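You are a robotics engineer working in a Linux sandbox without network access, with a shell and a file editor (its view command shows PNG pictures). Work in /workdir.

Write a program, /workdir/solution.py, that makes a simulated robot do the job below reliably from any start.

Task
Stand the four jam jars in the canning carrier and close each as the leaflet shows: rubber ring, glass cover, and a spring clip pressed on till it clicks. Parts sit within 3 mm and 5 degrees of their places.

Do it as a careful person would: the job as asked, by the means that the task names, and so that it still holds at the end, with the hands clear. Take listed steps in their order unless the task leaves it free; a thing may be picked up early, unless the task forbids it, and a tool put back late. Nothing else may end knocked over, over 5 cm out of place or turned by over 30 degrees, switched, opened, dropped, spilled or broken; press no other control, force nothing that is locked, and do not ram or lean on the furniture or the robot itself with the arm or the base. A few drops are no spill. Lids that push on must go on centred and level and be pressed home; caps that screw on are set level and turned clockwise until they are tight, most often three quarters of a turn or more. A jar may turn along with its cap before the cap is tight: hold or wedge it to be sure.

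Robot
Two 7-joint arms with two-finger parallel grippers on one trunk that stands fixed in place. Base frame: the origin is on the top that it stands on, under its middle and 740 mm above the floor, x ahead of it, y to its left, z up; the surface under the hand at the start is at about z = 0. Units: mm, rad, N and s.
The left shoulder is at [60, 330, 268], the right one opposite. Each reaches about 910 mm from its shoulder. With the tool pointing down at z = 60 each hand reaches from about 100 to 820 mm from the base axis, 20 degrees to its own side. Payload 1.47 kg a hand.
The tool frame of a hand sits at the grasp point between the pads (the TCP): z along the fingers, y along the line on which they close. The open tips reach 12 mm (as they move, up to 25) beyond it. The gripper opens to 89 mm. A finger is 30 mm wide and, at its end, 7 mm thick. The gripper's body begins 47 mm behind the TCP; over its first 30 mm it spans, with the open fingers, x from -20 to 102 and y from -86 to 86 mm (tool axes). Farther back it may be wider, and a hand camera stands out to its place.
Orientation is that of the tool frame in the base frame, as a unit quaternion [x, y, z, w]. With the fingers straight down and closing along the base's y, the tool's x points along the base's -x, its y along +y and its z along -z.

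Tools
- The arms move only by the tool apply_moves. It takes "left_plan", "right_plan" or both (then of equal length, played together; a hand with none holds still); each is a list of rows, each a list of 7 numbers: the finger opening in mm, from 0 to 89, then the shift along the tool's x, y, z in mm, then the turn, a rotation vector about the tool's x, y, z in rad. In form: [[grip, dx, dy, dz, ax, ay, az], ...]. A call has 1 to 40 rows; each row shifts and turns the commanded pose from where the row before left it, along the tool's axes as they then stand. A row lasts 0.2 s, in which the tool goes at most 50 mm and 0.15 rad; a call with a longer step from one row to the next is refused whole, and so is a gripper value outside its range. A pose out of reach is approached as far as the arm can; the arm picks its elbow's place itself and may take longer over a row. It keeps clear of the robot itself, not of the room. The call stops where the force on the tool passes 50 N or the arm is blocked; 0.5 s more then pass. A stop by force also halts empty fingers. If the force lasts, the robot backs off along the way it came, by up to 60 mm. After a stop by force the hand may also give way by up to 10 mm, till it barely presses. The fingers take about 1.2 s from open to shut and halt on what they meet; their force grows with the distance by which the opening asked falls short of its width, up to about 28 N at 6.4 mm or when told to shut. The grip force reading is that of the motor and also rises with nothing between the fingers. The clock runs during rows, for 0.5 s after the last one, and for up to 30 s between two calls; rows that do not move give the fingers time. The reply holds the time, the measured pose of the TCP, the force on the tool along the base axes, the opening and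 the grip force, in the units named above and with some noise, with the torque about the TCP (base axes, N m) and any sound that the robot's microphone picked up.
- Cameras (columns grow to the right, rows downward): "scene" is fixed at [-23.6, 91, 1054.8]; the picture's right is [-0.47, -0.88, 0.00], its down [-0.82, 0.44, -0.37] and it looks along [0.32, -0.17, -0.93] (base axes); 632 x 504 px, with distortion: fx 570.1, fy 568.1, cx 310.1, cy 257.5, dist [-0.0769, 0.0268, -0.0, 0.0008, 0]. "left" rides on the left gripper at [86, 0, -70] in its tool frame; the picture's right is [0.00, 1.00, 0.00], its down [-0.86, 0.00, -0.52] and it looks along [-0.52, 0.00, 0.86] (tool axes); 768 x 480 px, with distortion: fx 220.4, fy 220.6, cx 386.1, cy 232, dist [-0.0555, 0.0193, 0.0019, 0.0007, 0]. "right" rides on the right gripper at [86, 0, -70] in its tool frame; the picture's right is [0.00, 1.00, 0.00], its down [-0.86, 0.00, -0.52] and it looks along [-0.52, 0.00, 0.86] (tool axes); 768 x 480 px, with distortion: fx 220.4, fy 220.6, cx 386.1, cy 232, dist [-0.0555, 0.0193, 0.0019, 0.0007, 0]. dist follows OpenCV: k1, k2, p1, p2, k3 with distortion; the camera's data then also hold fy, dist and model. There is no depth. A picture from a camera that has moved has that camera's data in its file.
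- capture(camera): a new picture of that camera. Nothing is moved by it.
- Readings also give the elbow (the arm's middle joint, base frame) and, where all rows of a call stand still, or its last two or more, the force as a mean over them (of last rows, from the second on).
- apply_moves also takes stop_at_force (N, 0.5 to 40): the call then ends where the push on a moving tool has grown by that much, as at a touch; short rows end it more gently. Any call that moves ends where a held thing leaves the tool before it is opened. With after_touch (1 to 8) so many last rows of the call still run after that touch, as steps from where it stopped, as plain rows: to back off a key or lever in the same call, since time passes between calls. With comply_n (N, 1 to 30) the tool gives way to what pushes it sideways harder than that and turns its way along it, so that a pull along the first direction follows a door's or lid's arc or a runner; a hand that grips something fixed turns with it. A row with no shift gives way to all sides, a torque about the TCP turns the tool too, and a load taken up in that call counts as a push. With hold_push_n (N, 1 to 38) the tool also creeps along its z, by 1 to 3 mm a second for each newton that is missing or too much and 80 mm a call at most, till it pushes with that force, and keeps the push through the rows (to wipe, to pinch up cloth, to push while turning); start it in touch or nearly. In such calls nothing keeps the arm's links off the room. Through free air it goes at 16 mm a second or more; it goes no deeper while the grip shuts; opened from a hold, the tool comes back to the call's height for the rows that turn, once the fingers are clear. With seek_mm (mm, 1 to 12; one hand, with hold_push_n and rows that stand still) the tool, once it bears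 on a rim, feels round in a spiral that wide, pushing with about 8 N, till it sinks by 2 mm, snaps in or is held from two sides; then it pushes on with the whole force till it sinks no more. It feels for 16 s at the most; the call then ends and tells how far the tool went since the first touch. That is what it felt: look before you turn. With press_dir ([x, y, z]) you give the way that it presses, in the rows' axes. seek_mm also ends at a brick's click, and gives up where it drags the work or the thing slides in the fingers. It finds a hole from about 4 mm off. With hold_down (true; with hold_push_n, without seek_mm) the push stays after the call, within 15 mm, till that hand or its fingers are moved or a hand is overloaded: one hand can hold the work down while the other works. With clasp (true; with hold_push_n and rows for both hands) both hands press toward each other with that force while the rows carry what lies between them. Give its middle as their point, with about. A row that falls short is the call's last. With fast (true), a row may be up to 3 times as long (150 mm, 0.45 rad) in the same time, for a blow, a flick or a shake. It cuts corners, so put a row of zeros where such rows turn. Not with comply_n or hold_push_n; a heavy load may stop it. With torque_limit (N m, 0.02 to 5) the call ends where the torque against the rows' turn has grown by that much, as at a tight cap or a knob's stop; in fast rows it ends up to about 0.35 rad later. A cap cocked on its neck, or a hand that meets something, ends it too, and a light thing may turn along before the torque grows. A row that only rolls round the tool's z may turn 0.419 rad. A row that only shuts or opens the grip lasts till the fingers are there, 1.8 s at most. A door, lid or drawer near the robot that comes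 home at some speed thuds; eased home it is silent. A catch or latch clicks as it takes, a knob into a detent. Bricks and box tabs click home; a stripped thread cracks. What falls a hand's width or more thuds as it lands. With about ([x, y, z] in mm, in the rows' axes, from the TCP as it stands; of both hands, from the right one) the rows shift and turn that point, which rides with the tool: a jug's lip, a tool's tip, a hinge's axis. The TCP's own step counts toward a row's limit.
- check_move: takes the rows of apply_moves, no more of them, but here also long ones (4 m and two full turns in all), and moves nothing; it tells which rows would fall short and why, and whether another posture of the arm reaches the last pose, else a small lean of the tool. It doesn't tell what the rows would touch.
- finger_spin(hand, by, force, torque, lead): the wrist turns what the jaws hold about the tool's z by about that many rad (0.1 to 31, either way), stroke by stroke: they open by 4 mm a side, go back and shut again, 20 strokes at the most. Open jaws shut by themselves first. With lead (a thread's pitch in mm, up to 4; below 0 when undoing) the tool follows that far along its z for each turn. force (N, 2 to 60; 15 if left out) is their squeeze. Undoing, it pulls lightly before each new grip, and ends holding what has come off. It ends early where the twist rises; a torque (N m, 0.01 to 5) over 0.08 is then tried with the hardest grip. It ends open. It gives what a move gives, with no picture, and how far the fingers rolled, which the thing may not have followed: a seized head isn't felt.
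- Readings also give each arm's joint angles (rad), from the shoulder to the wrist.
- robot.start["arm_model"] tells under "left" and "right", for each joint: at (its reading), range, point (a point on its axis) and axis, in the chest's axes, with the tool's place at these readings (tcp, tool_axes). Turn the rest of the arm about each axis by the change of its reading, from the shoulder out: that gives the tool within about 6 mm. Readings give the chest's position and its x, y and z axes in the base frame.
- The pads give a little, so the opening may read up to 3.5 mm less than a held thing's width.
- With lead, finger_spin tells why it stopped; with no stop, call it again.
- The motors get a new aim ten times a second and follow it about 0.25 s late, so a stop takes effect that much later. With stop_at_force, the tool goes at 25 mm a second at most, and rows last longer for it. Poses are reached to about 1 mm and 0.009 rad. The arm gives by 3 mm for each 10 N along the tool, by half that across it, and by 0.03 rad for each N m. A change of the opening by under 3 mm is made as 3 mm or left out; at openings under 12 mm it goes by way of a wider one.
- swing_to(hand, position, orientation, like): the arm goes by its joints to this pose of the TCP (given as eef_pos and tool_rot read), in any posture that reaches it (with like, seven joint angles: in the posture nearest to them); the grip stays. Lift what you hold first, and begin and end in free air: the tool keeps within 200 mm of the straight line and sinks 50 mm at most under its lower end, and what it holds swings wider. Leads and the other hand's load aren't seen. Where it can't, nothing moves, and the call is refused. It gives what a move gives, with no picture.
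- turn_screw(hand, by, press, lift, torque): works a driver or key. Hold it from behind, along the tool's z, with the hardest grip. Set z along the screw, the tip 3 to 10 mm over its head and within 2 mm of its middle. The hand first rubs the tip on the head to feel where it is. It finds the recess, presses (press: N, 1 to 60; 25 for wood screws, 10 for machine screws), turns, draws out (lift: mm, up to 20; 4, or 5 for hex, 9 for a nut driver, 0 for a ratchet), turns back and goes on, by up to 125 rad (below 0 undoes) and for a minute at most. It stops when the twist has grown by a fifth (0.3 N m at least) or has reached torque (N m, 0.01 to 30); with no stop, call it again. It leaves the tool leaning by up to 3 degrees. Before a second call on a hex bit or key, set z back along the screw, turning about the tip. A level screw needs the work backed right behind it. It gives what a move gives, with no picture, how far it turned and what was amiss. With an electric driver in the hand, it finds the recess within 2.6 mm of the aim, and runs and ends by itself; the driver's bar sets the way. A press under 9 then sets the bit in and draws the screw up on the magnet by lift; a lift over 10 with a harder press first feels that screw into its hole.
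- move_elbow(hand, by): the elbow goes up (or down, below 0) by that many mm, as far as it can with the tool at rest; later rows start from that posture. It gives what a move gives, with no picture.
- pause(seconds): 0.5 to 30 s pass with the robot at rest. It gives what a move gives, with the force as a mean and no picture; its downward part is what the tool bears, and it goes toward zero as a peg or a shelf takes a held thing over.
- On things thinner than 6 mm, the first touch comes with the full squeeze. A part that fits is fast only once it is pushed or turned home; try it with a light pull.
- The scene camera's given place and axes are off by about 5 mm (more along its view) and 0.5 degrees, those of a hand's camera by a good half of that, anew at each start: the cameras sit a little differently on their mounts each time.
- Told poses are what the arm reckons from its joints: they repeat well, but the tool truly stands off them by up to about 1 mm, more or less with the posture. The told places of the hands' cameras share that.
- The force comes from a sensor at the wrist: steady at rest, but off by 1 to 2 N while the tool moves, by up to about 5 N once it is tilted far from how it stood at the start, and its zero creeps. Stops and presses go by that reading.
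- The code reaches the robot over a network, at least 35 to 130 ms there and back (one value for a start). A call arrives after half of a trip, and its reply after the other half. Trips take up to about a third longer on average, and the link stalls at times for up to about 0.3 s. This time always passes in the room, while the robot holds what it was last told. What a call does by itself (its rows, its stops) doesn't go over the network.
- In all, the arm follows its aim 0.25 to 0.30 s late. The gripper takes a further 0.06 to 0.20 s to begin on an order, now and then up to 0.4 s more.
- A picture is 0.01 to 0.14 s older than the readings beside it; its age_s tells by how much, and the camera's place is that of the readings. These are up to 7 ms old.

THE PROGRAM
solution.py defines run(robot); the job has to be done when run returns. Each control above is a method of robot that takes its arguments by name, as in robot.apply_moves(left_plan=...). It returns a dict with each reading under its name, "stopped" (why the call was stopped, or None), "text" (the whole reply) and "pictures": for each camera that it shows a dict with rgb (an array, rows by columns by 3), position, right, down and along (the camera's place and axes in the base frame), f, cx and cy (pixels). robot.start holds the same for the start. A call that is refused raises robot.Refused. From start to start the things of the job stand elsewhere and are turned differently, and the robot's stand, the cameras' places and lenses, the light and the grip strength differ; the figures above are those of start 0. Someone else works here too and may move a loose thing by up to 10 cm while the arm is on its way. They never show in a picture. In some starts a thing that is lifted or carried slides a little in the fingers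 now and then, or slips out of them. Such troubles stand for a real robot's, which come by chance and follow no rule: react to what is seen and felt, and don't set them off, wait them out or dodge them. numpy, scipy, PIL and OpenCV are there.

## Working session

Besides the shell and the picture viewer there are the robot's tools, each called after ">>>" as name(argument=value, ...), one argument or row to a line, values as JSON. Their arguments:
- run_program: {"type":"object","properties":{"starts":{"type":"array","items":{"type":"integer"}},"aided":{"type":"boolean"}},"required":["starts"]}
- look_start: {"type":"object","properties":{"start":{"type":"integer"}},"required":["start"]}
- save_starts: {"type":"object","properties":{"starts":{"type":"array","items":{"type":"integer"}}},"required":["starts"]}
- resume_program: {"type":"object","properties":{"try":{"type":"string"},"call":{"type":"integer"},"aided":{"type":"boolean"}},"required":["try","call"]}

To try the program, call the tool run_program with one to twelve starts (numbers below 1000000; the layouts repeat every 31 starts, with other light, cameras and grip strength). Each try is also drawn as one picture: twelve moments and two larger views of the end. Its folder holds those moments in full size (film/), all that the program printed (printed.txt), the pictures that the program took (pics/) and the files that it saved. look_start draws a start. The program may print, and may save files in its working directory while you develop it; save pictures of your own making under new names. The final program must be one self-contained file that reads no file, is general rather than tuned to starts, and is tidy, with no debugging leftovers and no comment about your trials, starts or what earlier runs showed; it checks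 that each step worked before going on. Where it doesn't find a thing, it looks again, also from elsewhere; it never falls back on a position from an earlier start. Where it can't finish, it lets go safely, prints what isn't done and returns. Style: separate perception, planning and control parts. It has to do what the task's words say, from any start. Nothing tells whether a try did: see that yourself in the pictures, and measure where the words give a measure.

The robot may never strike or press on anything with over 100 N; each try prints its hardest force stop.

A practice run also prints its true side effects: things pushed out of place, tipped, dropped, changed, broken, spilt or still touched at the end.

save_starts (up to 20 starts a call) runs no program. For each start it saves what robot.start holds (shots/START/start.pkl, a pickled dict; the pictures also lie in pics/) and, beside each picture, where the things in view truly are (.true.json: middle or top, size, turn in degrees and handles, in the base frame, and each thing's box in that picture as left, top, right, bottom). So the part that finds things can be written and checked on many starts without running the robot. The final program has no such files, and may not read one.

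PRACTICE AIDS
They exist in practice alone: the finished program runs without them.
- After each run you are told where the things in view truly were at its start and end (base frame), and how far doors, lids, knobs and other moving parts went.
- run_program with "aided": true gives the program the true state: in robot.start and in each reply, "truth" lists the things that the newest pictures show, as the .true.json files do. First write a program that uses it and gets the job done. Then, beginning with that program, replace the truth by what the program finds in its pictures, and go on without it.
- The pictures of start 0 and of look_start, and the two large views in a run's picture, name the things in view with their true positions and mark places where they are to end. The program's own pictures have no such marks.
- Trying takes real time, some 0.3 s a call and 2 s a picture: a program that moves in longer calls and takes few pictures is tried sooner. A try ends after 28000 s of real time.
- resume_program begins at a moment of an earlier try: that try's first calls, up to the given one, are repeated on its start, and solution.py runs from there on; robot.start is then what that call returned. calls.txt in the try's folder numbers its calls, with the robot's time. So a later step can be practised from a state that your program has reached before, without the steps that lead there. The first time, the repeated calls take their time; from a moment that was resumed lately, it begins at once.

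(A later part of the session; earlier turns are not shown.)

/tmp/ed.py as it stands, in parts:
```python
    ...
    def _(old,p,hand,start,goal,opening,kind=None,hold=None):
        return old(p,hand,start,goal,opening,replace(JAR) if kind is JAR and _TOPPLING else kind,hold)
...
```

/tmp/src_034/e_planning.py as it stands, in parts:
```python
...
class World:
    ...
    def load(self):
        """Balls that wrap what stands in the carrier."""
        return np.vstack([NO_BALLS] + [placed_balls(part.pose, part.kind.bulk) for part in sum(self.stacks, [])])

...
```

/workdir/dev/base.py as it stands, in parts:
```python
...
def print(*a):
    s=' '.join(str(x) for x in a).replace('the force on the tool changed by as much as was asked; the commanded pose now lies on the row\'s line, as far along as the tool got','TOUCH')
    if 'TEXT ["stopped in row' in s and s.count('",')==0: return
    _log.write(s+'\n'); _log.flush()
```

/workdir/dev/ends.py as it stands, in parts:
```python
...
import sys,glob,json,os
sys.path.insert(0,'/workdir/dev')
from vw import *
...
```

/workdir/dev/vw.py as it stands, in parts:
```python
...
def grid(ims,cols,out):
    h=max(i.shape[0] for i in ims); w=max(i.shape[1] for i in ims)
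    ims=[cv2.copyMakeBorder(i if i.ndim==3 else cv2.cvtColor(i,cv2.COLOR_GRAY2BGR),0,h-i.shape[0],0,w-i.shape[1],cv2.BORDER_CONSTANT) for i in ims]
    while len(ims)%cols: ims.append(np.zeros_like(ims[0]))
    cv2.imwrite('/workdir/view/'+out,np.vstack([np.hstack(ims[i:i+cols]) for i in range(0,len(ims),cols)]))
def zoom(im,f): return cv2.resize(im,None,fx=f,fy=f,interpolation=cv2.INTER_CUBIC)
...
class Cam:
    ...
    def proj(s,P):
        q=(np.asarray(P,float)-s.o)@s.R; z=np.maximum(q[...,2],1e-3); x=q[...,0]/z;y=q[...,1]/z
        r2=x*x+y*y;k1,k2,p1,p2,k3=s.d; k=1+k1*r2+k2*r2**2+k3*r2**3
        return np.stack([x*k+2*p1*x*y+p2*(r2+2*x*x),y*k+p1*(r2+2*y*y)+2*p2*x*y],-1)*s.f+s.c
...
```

```bash
cd /workdir; cat > dev/plain.py <<'EOF'
"plain.py RUN [from to]: where the hand was at each picture of a run without hooks"
import sys,glob,json,os,numpy as np
F=sorted(glob.glob(f'/workdir/runs/{sys.argv[1]}/pics/*_[lr]*.json'),key=lambda f:int(os.path.basename(f).split('_')[0]))
a,b=(map(int,sys.argv[2:4]) if len(sys.argv)>2 else (0,1e9)); out=[]
for f in F:
    n=int(os.path.basename(f).split('_')[0])
    if a<=n<=b and 'true' not in f:
        p=json.load(open(f)); y=np.array(p['right']); d=np.array(p['down']); al=np.array(p['along'])
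        x=-0.86*d-0.52*al; z=-0.52*d+0.86*al; t=np.array(p['position'])-86*x/np.linalg.norm(x)+70*z/np.linalg.norm(z)
        out.append('%d%s(%d,%d,%d)'%(n,os.path.basename(f).split('_')[1][0],*t))
print(' '.join(out))
EOF
python3 dev/plain.py 034_start206 | cut -c1-7000
```

```text
0l(389,35,288) 0r(358,-293,328) 7l(379,90,331) 11l(379,289,331) 14l(379,289,331) 18l(339,299,330) 21l(409,190,330) 25l(359,60,330) 32r(380,-90,329) 35r(380,-290,329) 39r(380,-290,329) 42r(340,-300,329) 46r(410,-190,329) 49r(360,-60,329) 53r(377,-207,159) 57r(310,-193,159) 60r(335,-129,159) 69l(233,-232,161) 73l(254,-167,160) 77l(314,-200,160) 86r(330,-717,133) 89r(344,-667,133) 93r(395,-663,133) 99r(206,212,168) 102r(207,211,103) 104r(206,211,63) 107r(207,210,168) 111r(317,-248,173) 113r(317,-249,101) 137r(317,-248,172) 145l(453,-43,170) 147l(453,-43,103) 152l(413,-63,195) 155l(420,-12,196) 158l(471,-2,195) 165l(379,90,330) 168l(379,290,331) 171l(379,289,330) 175l(339,300,330) 178l(409,190,330) 181l(359,60,330) 188r(380,-90,329) 191r(379,-290,329) 194r(380,-290,329) 197r(340,-300,329) 201r(410,-190,329) 204r(360,-60,329) 209r(332,-717,133) 212r(344,-668,133) 215r(395,-664,133) 223l(533,-82,169) 225l(533,-81,104) 227l(534,-81,64) 231l(533,-81,170) 234l(309,-163,175) 236l(309,-159,104) 262l(309,-160,174) 266l(590,20,169) 268l(591,20,103) 271l(591,20,64) 274l(590,20,168) 277l(231,-254,175) 279l(230,-253,102) 305l(230,-254,173) 310l(80,-149,170) 315l(35,-85,196) 318l(77,-104,195) 321l(121,-132,195) 328l(70,-148,170) 330l(70,-148,104) 332l(71,-147,64) 335l(70,-147,170) 343l(378,90,330) 346l(379,290,330) 349l(379,290,331) 352l(339,299,330) 355l(409,190,330) 358l(359,60,330) 365r(379,-90,329) 368r(379,-290,329) 371r(380,-290,329) 374r(340,-300,330) 377r(410,-190,329) 380r(360,-60,330) 386l(225,-209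,191) 390l(304,-179,190) 393l(259,-141,190) 396l(210,-126,190) 399l(179,-167,190) 402l(257,-68,174) 405l(277,-22,174) 408l(329,-24,174) 415r(330,-717,134) 418r(343,-667,133) 421r(395,-663,133) 427r(303,-63,132) 429r(302,-63,87) 431r(301,-62,42) 438r(379,-90,329) 441r(379,-290,329) 444r(380,-290,329) 447r(340,-300,329) 451r(410,-190,329) 454r(360,-60,329) 460l(379,89,331) 463l(379,290,330) 466l(379,290,330) 469l(339,300,330) 472l(409,190,330) 475l(359,60,330) 482r(353,-210,189) 485r(311,-137,189) 488r(257,-81,190) 491r(265,-132,189) 494r(315,-141,189) 497r(324,-101,173) 500r(273,-94,173) 503r(261,-44,173) 508r(330,-717,133) 511r(343,-667,133) 514r(395,-663,133) 519r(288,-67,122) 521r(289,-67,85) 523r(296,-65,32) 527r(297,-65,122) 531r(176,110,153) 540r(175,107,148) 548l(173,102,170) 550l(173,105,104) 552l(172,102,64) 555l(172,102,170) 559l(224,-170,174) 561l(224,-170,102) 584l(224,-170,172) 593r(244,-463,93) 595r(243,-465,50) 597r(243,-466,38) 600r(244,-465,93) 604r(313,-202,151) 606r(313,-204,115) 634r(314,-205,150) 638r(333,-454,93) 640r(334,-455,50) 642r(334,-455,37) 646r(333,-455,92) 650r(229,-210,150) 652r(227,-216,115) 861r(333,-454,93) 871r(337,-455,93) 875r(379,-90,329) 878r(379,-290,329) 881r(379,-290,329) 884r(340,-299,329) 887r(410,-190,329) 890r(360,-60,330) 897l(379,90,331) 900l(379,290,330) 903l(379,290,330) 906l(339,300,331) 909l(410,190,330) 912l(359,60,330) 918r(353,-210,189) 921r(312,-137,189) 925r(329,-717,133) 928r(343,-667,133) 931r(394,-662,134) 936r(337,-455,94) 938r(337,-456,51) 940r(337,-456,39) 943r(338,-456,94) 947r(228,-211,153) 949r(227,-211,117) 1152r(337,-455,94) 1161r(342,-456,95) 1165r(380,-90,329) 1168r(380,-290,329) 1171r(380,-289,329) 1175r(340,-300,329) 1178r(410,-190,329) 1181r(360,-60,329) 1187l(379,90,330) 1190l(379,290,330) 1193l(379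,289,330) 1196l(339,299,331) 1199l(409,190,330) 1202l(359,60,330) 1208r(353,-210,189) 1211r(312,-137,189) 1215r(330,-717,133) 1218r(344,-668,133) 1222r(396,-663,134) 1226r(333,-457,93) 1228r(334,-457,50) 1230r(334,-457,38) 1233r(334,-457,93) 1237r(229,-217,151) 1239r(228,-213,115) 1451r(334,-456,92) 1460r(336,-456,93) 1464r(380,-90,329) 1467r(380,-290,329) 1470r(379,-290,329) 1473r(340,-300,329) 1476r(410,-190,329) 1479r(360,-60,329) 1485l(379,90,331) 1488l(379,290,330) 1491l(379,289,330) 1494l(339,300,331) 1498l(410,190,330) 1501l(360,60,331) 1507r(353,-210,190) 1510r(312,-137,189) 1514r(330,-716,133) 1517r(343,-667,134) 1520r(394,-663,133) 1524r(337,-456,94) 1526r(338,-457,52) 1528r(338,-457,39) 1531r(338,-457,94) 1535r(229,-209,152) 1537r(228,-211,116) 1753r(338,-456,94) 1763r(342,-458,93) 1767r(379,-90,329) 1770r(380,-290,329) 1773r(380,-290,329) 1776r(340,-299,329) 1779r(410,-190,329) 1782r(360,-60,330) 1788l(379,90,330) 1792l(379,289,330) 1795l(379,289,330) 1798l(339,300,331) 1801l(409,190,330) 1804l(359,60,330) 1810r(354,-210,189) 1813r(312,-137,189) 1817r(331,-716,133) 1820r(343,-667,133) 1823r(394,-663,133) 1827r(335,-458,92) 1829r(335,-458,49) 1831r(335,-458,37) 1834r(335,-458,92) 1838r(229,-217,151) 1840r(228,-213,115) 2001r(334,-457,93) 2012r(338,-458,92) 2016r(380,-90,329) 2019r(380,-290,328) 2022r(379,-290,329) 2025r(339,-300,329) 2028r(410,-190,329) 2031r(360,-60,329) 2037l(379,90,330) 2040l(378,290,331) 2043l(379,290,330) 2046l(339,300,330) 2049l(409,190,330) 2052l(359,60,331) 2058r(354,-210,189) 2061r(312,-137,189) 2065r(330,-717,133) 2068r(343,-668,133) 2071r(395,-663,133) 2075r(339,-457,94) 2077r(339,-459,51) 2079r(339,-459,39) 2082r(340,-459,94) 2087r(229,-209,152) 2092r(338,-457,94) 2104r(337,-459,93) 2108r(379,-90,329) 2111r(379,-290,329) 2114r(380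,-290,329) 2117r(340,-300,329) 2120r(410,-190,329) 2123r(360,-60,329) 2129l(378,90,330) 2132l(379,290,330) 2135l(379,290,330) 2138l(339,300,330) 2141l(410,190,330) 2144l(359,60,330) 2150r(354,-210,190) 2153r(312,-137,190) 2156r(257,-81,189) 2159r(265,-132,190) 2162r(315,-142,189) 2166r(330,-718,134) 2169r(343,-668,133) 2172r(395,-664,133) 2178r(220,-120,219) 2181r(329,-30,219) 2184r(519,-60,219) 2187r(599,-200,219) 2190r(520,-330,219) 2193r(430,-559,219) 2196r(260,-619,219) 2199r(260,-620,219) 2207l(219,119,221) 2210l(329,30,220) 2213l(519,60,220) 2216l(598,199,220) 2219l(519,329,220) 2222l(429,559,221) 2225l(259,620,220) 2228l(259,620,220) 2233l(379,90,330) 2236l(379,289,330) 2239l(379,289,331) 2242l(339,300,331) 2245l(409,190,331) 2248l(359,59,331) 2254r(379,-90,329) 2258r(380,-290,329) 2261r(379,-289,329) 2264r(340,-300,329) 2267r(410,-190,329) 2270r(360,-60,329) 2274r(330,-716,133) 2277r(344,-667,133) 2280r(394,-663,133) 2285r(220,-120,219) 2288r(330,-30,219) 2291r(520,-60,219) 2294r(599,-201,219) 2297r(519,-330,219) 2300r(430,-560,219) 2303r(260,-619,219) 2306r(260,-620,219) 2314l(219,120,220) 2317l(329,29,221) 2320l(518,60,220) 2323l(599,200,220) 2326l(518,330,221) 2329l(429,560,221) 2332l(259,620,220) 2335l(259,620,220) 2341l(378,90,330) 2344l(378,289,330) 2347l(379,290,331) 2350l(340,300,330) 2353l(409,190,330) 2356l(359,60,330) 2362r(379,-90,329) 2365r(379,-290,329) 2368r(380,-290,328) 2371r(340,-299,329) 2374r(410,-190,329) 2377r(360,-60,329) 2381r(330,-717,133) 2384r(343,-667,133) 2387r(394,-663,133) 2392r(220,-120,219) 2395r(330,-30,219) 2398r(520,-60,219) 2401r(599,-200,219) 2404r(519,-330,219) 2407r(430,-560,219) 2410r(259,-620,219) 2413r(260,-620,219) 2421l(219,120,220) 2424l(329,29,220) 2427l(519,60,220) 2430l(599,200,220) 2434l(519,329,220) 2437l(429,560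,221) 2440l(260,619,221) 2443l(259,620,220) 2448l(379,90,330) 2451l(379,290,330)
```

View /workdir/runs/034_start206/film.png

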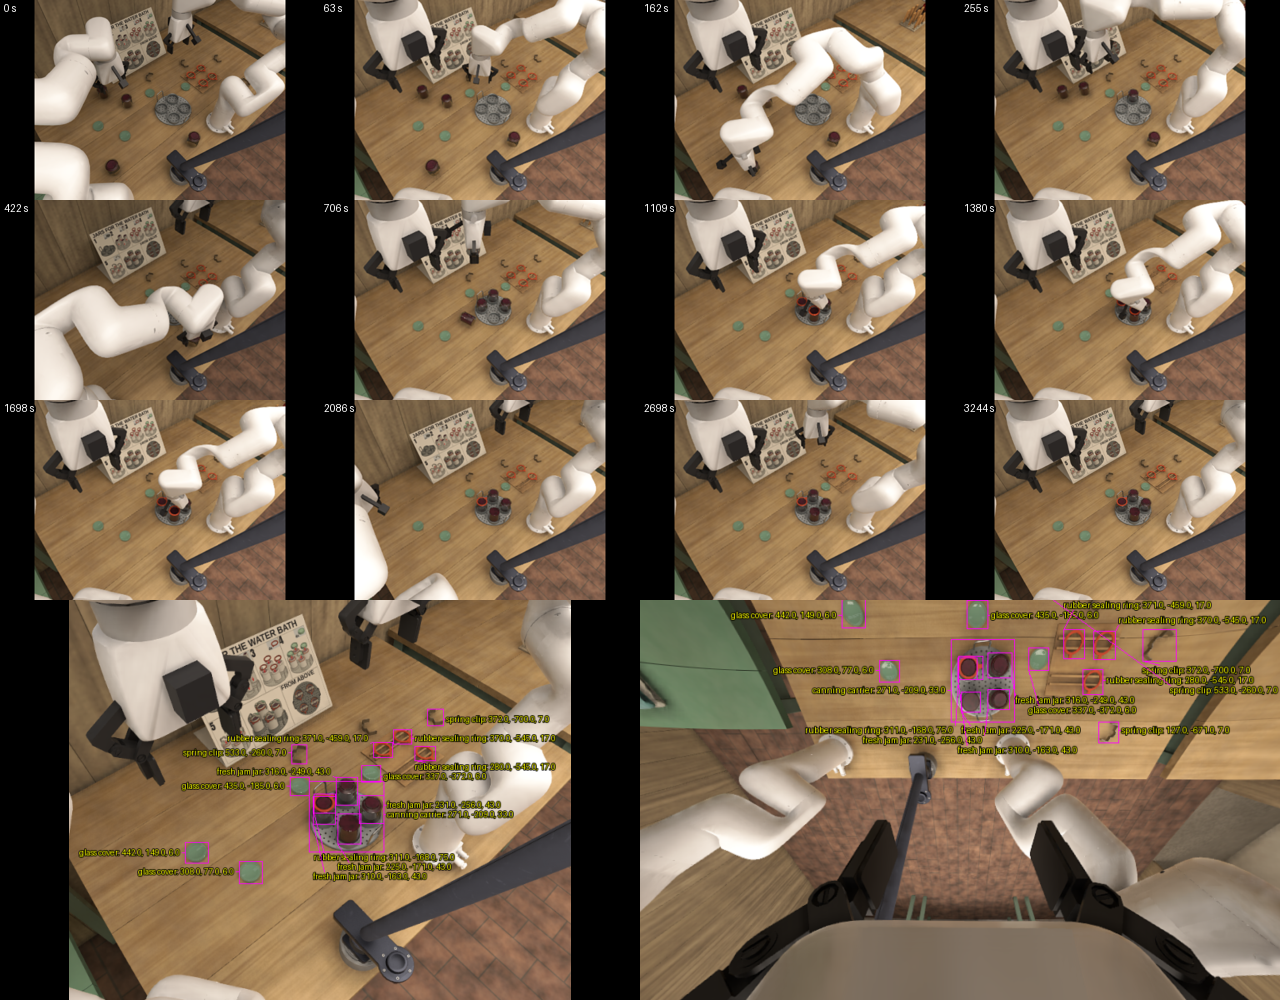

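```bash
cd /workdir; cat > dev/pp.py <<'EOF'
"pp.py RUN x,y,z half n n n...: crops of the pictures round a point"
import sys,glob,json,os
sys.path.insert(0,'/workdir/dev')
from vw import *
c=np.array(eval(sys.argv[2]),float); half=int(sys.argv[3]); ims=[]
for n in sys.argv[4:]:
    f=glob.glob(f'/workdir/runs/{sys.argv[1]}/pics/{int(n):03d}_*.png')[0]
    p=json.load(open(f[:-3]+'json')); p['rgb']=cv2.imread(f)[...,::-1]; C=Cam(p)
    im=zoom(cv2.getRectSubPix(C.im,(2*half,2*half),tuple(map(float,C.proj(c)))),200/half); cv2.putText(im,n,(4,20),0,0.7,(0,255,255),2); ims.append(im)
grid(ims,4,'a.png')
EOF
python3 dev/pp.py 034_start206 290,-60,27 80 402 405 408 427 429 431 497 500 503 519 521 523; cp view/a.png view/b.png;  python3 dev/pp.py 034_start206 225,-170,75 80 584 650 652 918 921 2087 2150 2159
```

```text
(no output)
```

View /workdir/view/b.png

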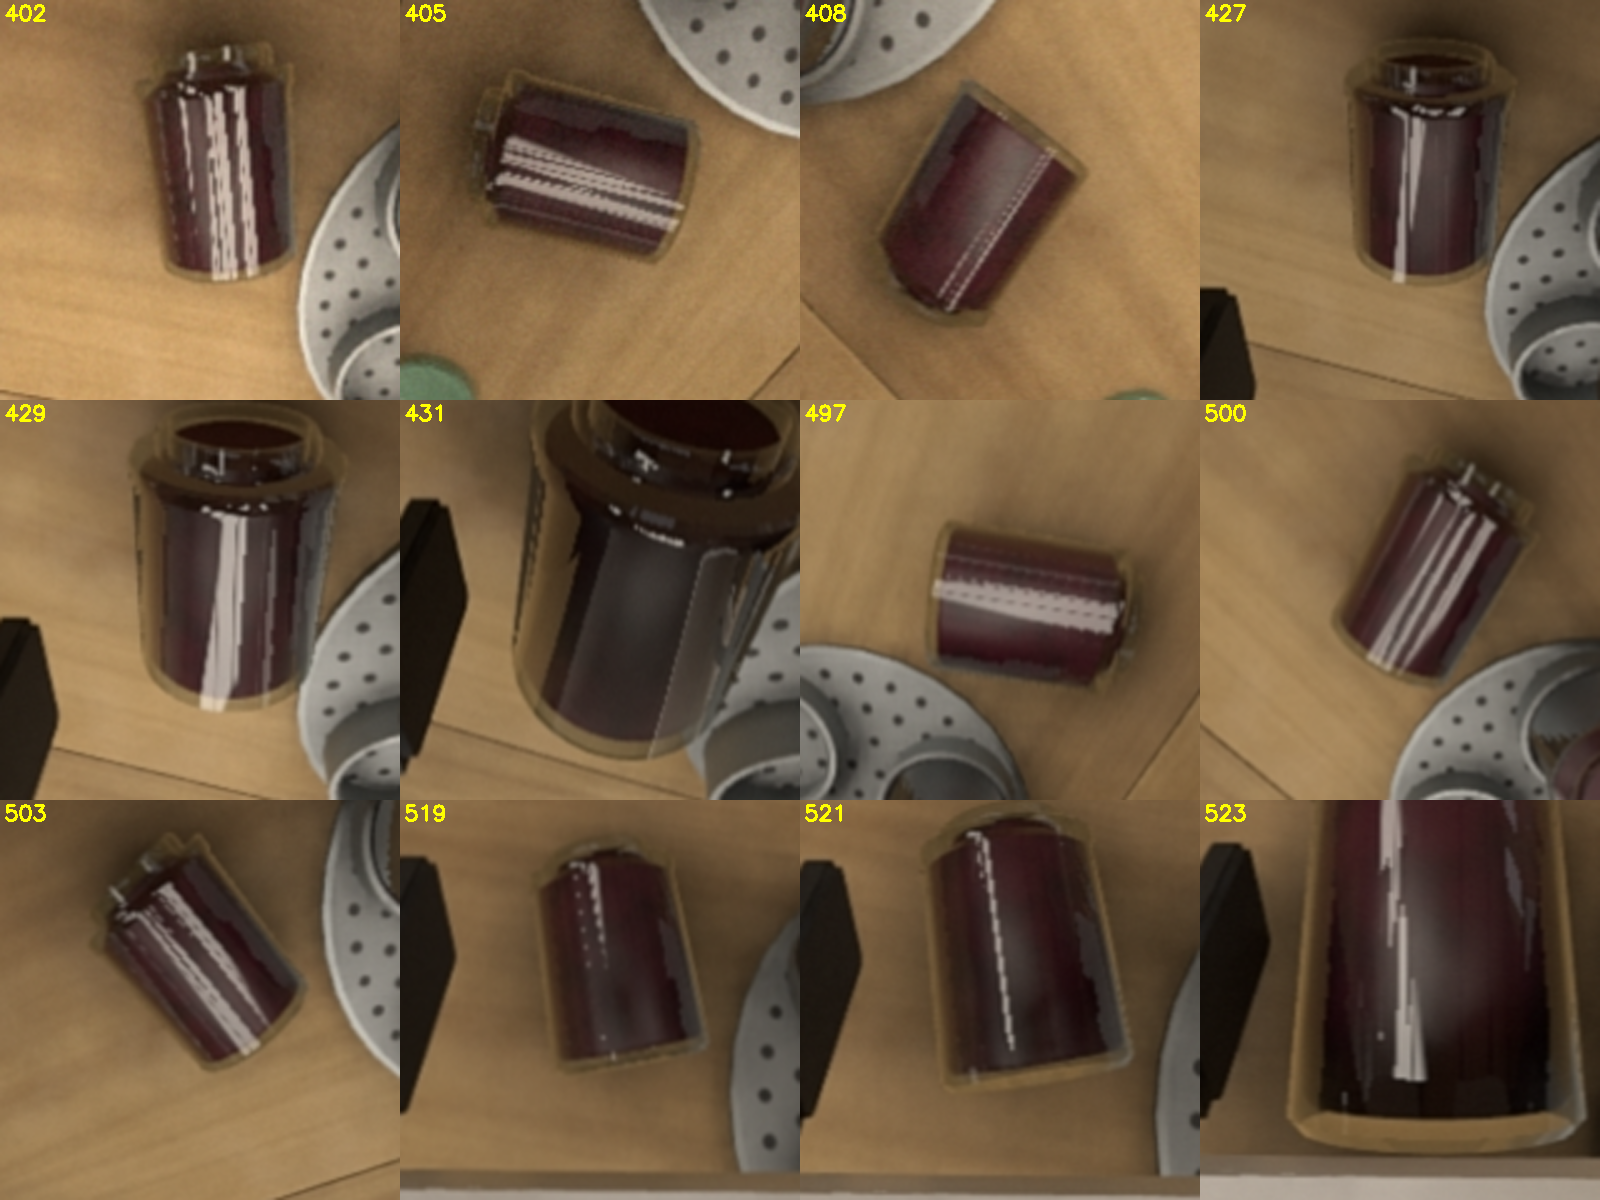

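View /workdir/view/a.png

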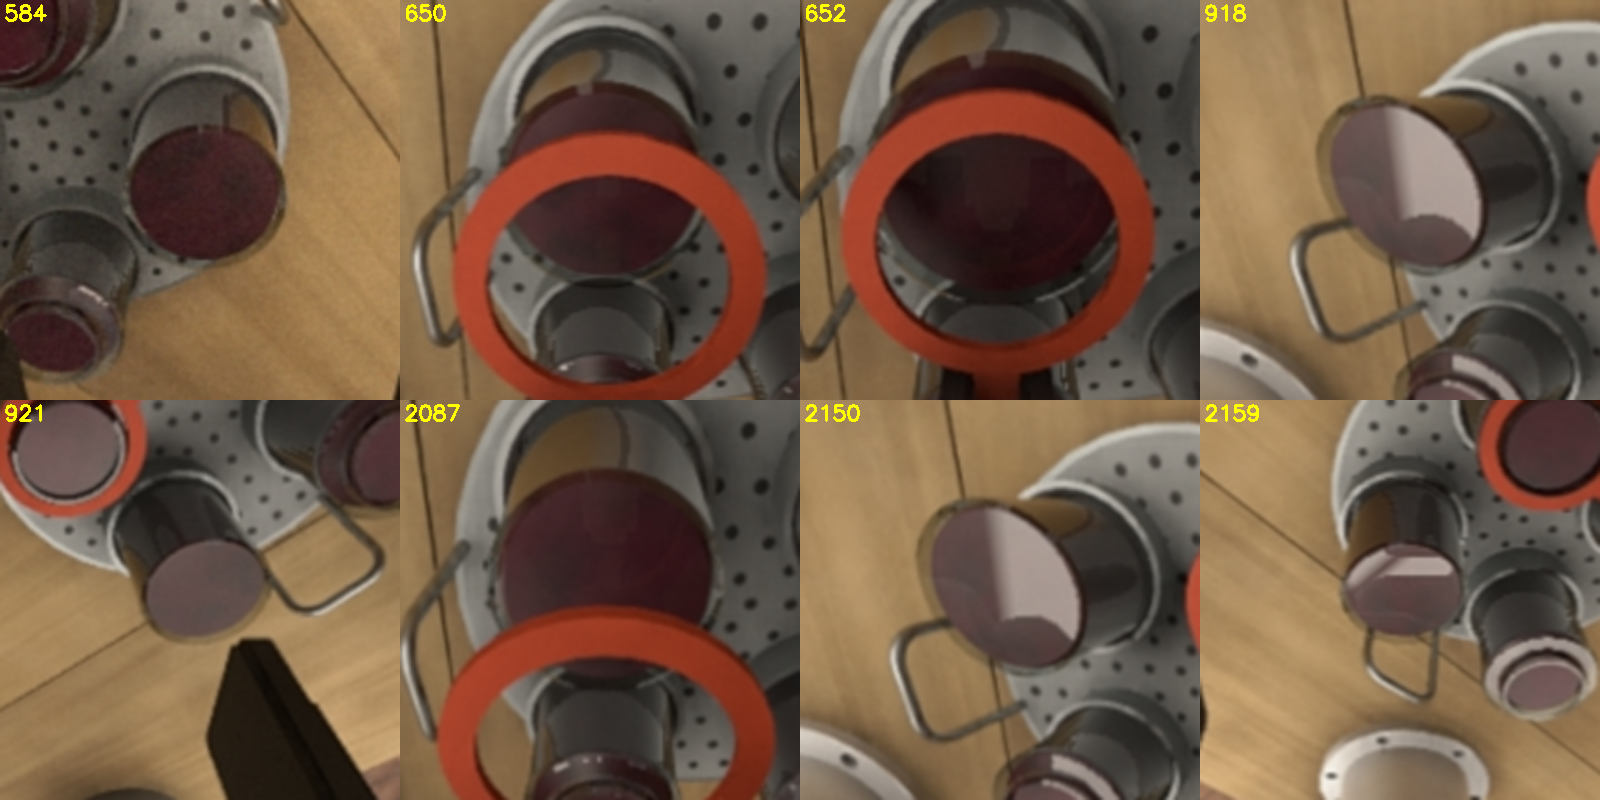

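```bash
cd /workdir && md5sum solution.py && wc -l src/*.py && ls runs 2>/dev/null | tail -5; ls
```

```text
eb83e83604fad6c7e0b2648df2871b89  solution.py
   122 src/a_geometry.py
   115 src/b_body.py
   173 src/c_parts.py
   189 src/d1_views.py
   112 src/d2_detect.py
   170 src/d3_outline.py
    74 src/d4_room.py
   160 src/d5_things.py
    76 src/d6_strays.py
   454 src/e_planning.py
   248 src/f_control.py
   413 src/g_job.py
  2306 total
034_start213
034_start214
034_start215
034_start216
034_start217
__pycache__
build.sh
dev
lg
ov
pics
runs
shots
solution.py
src
start0
truth.py
view
```

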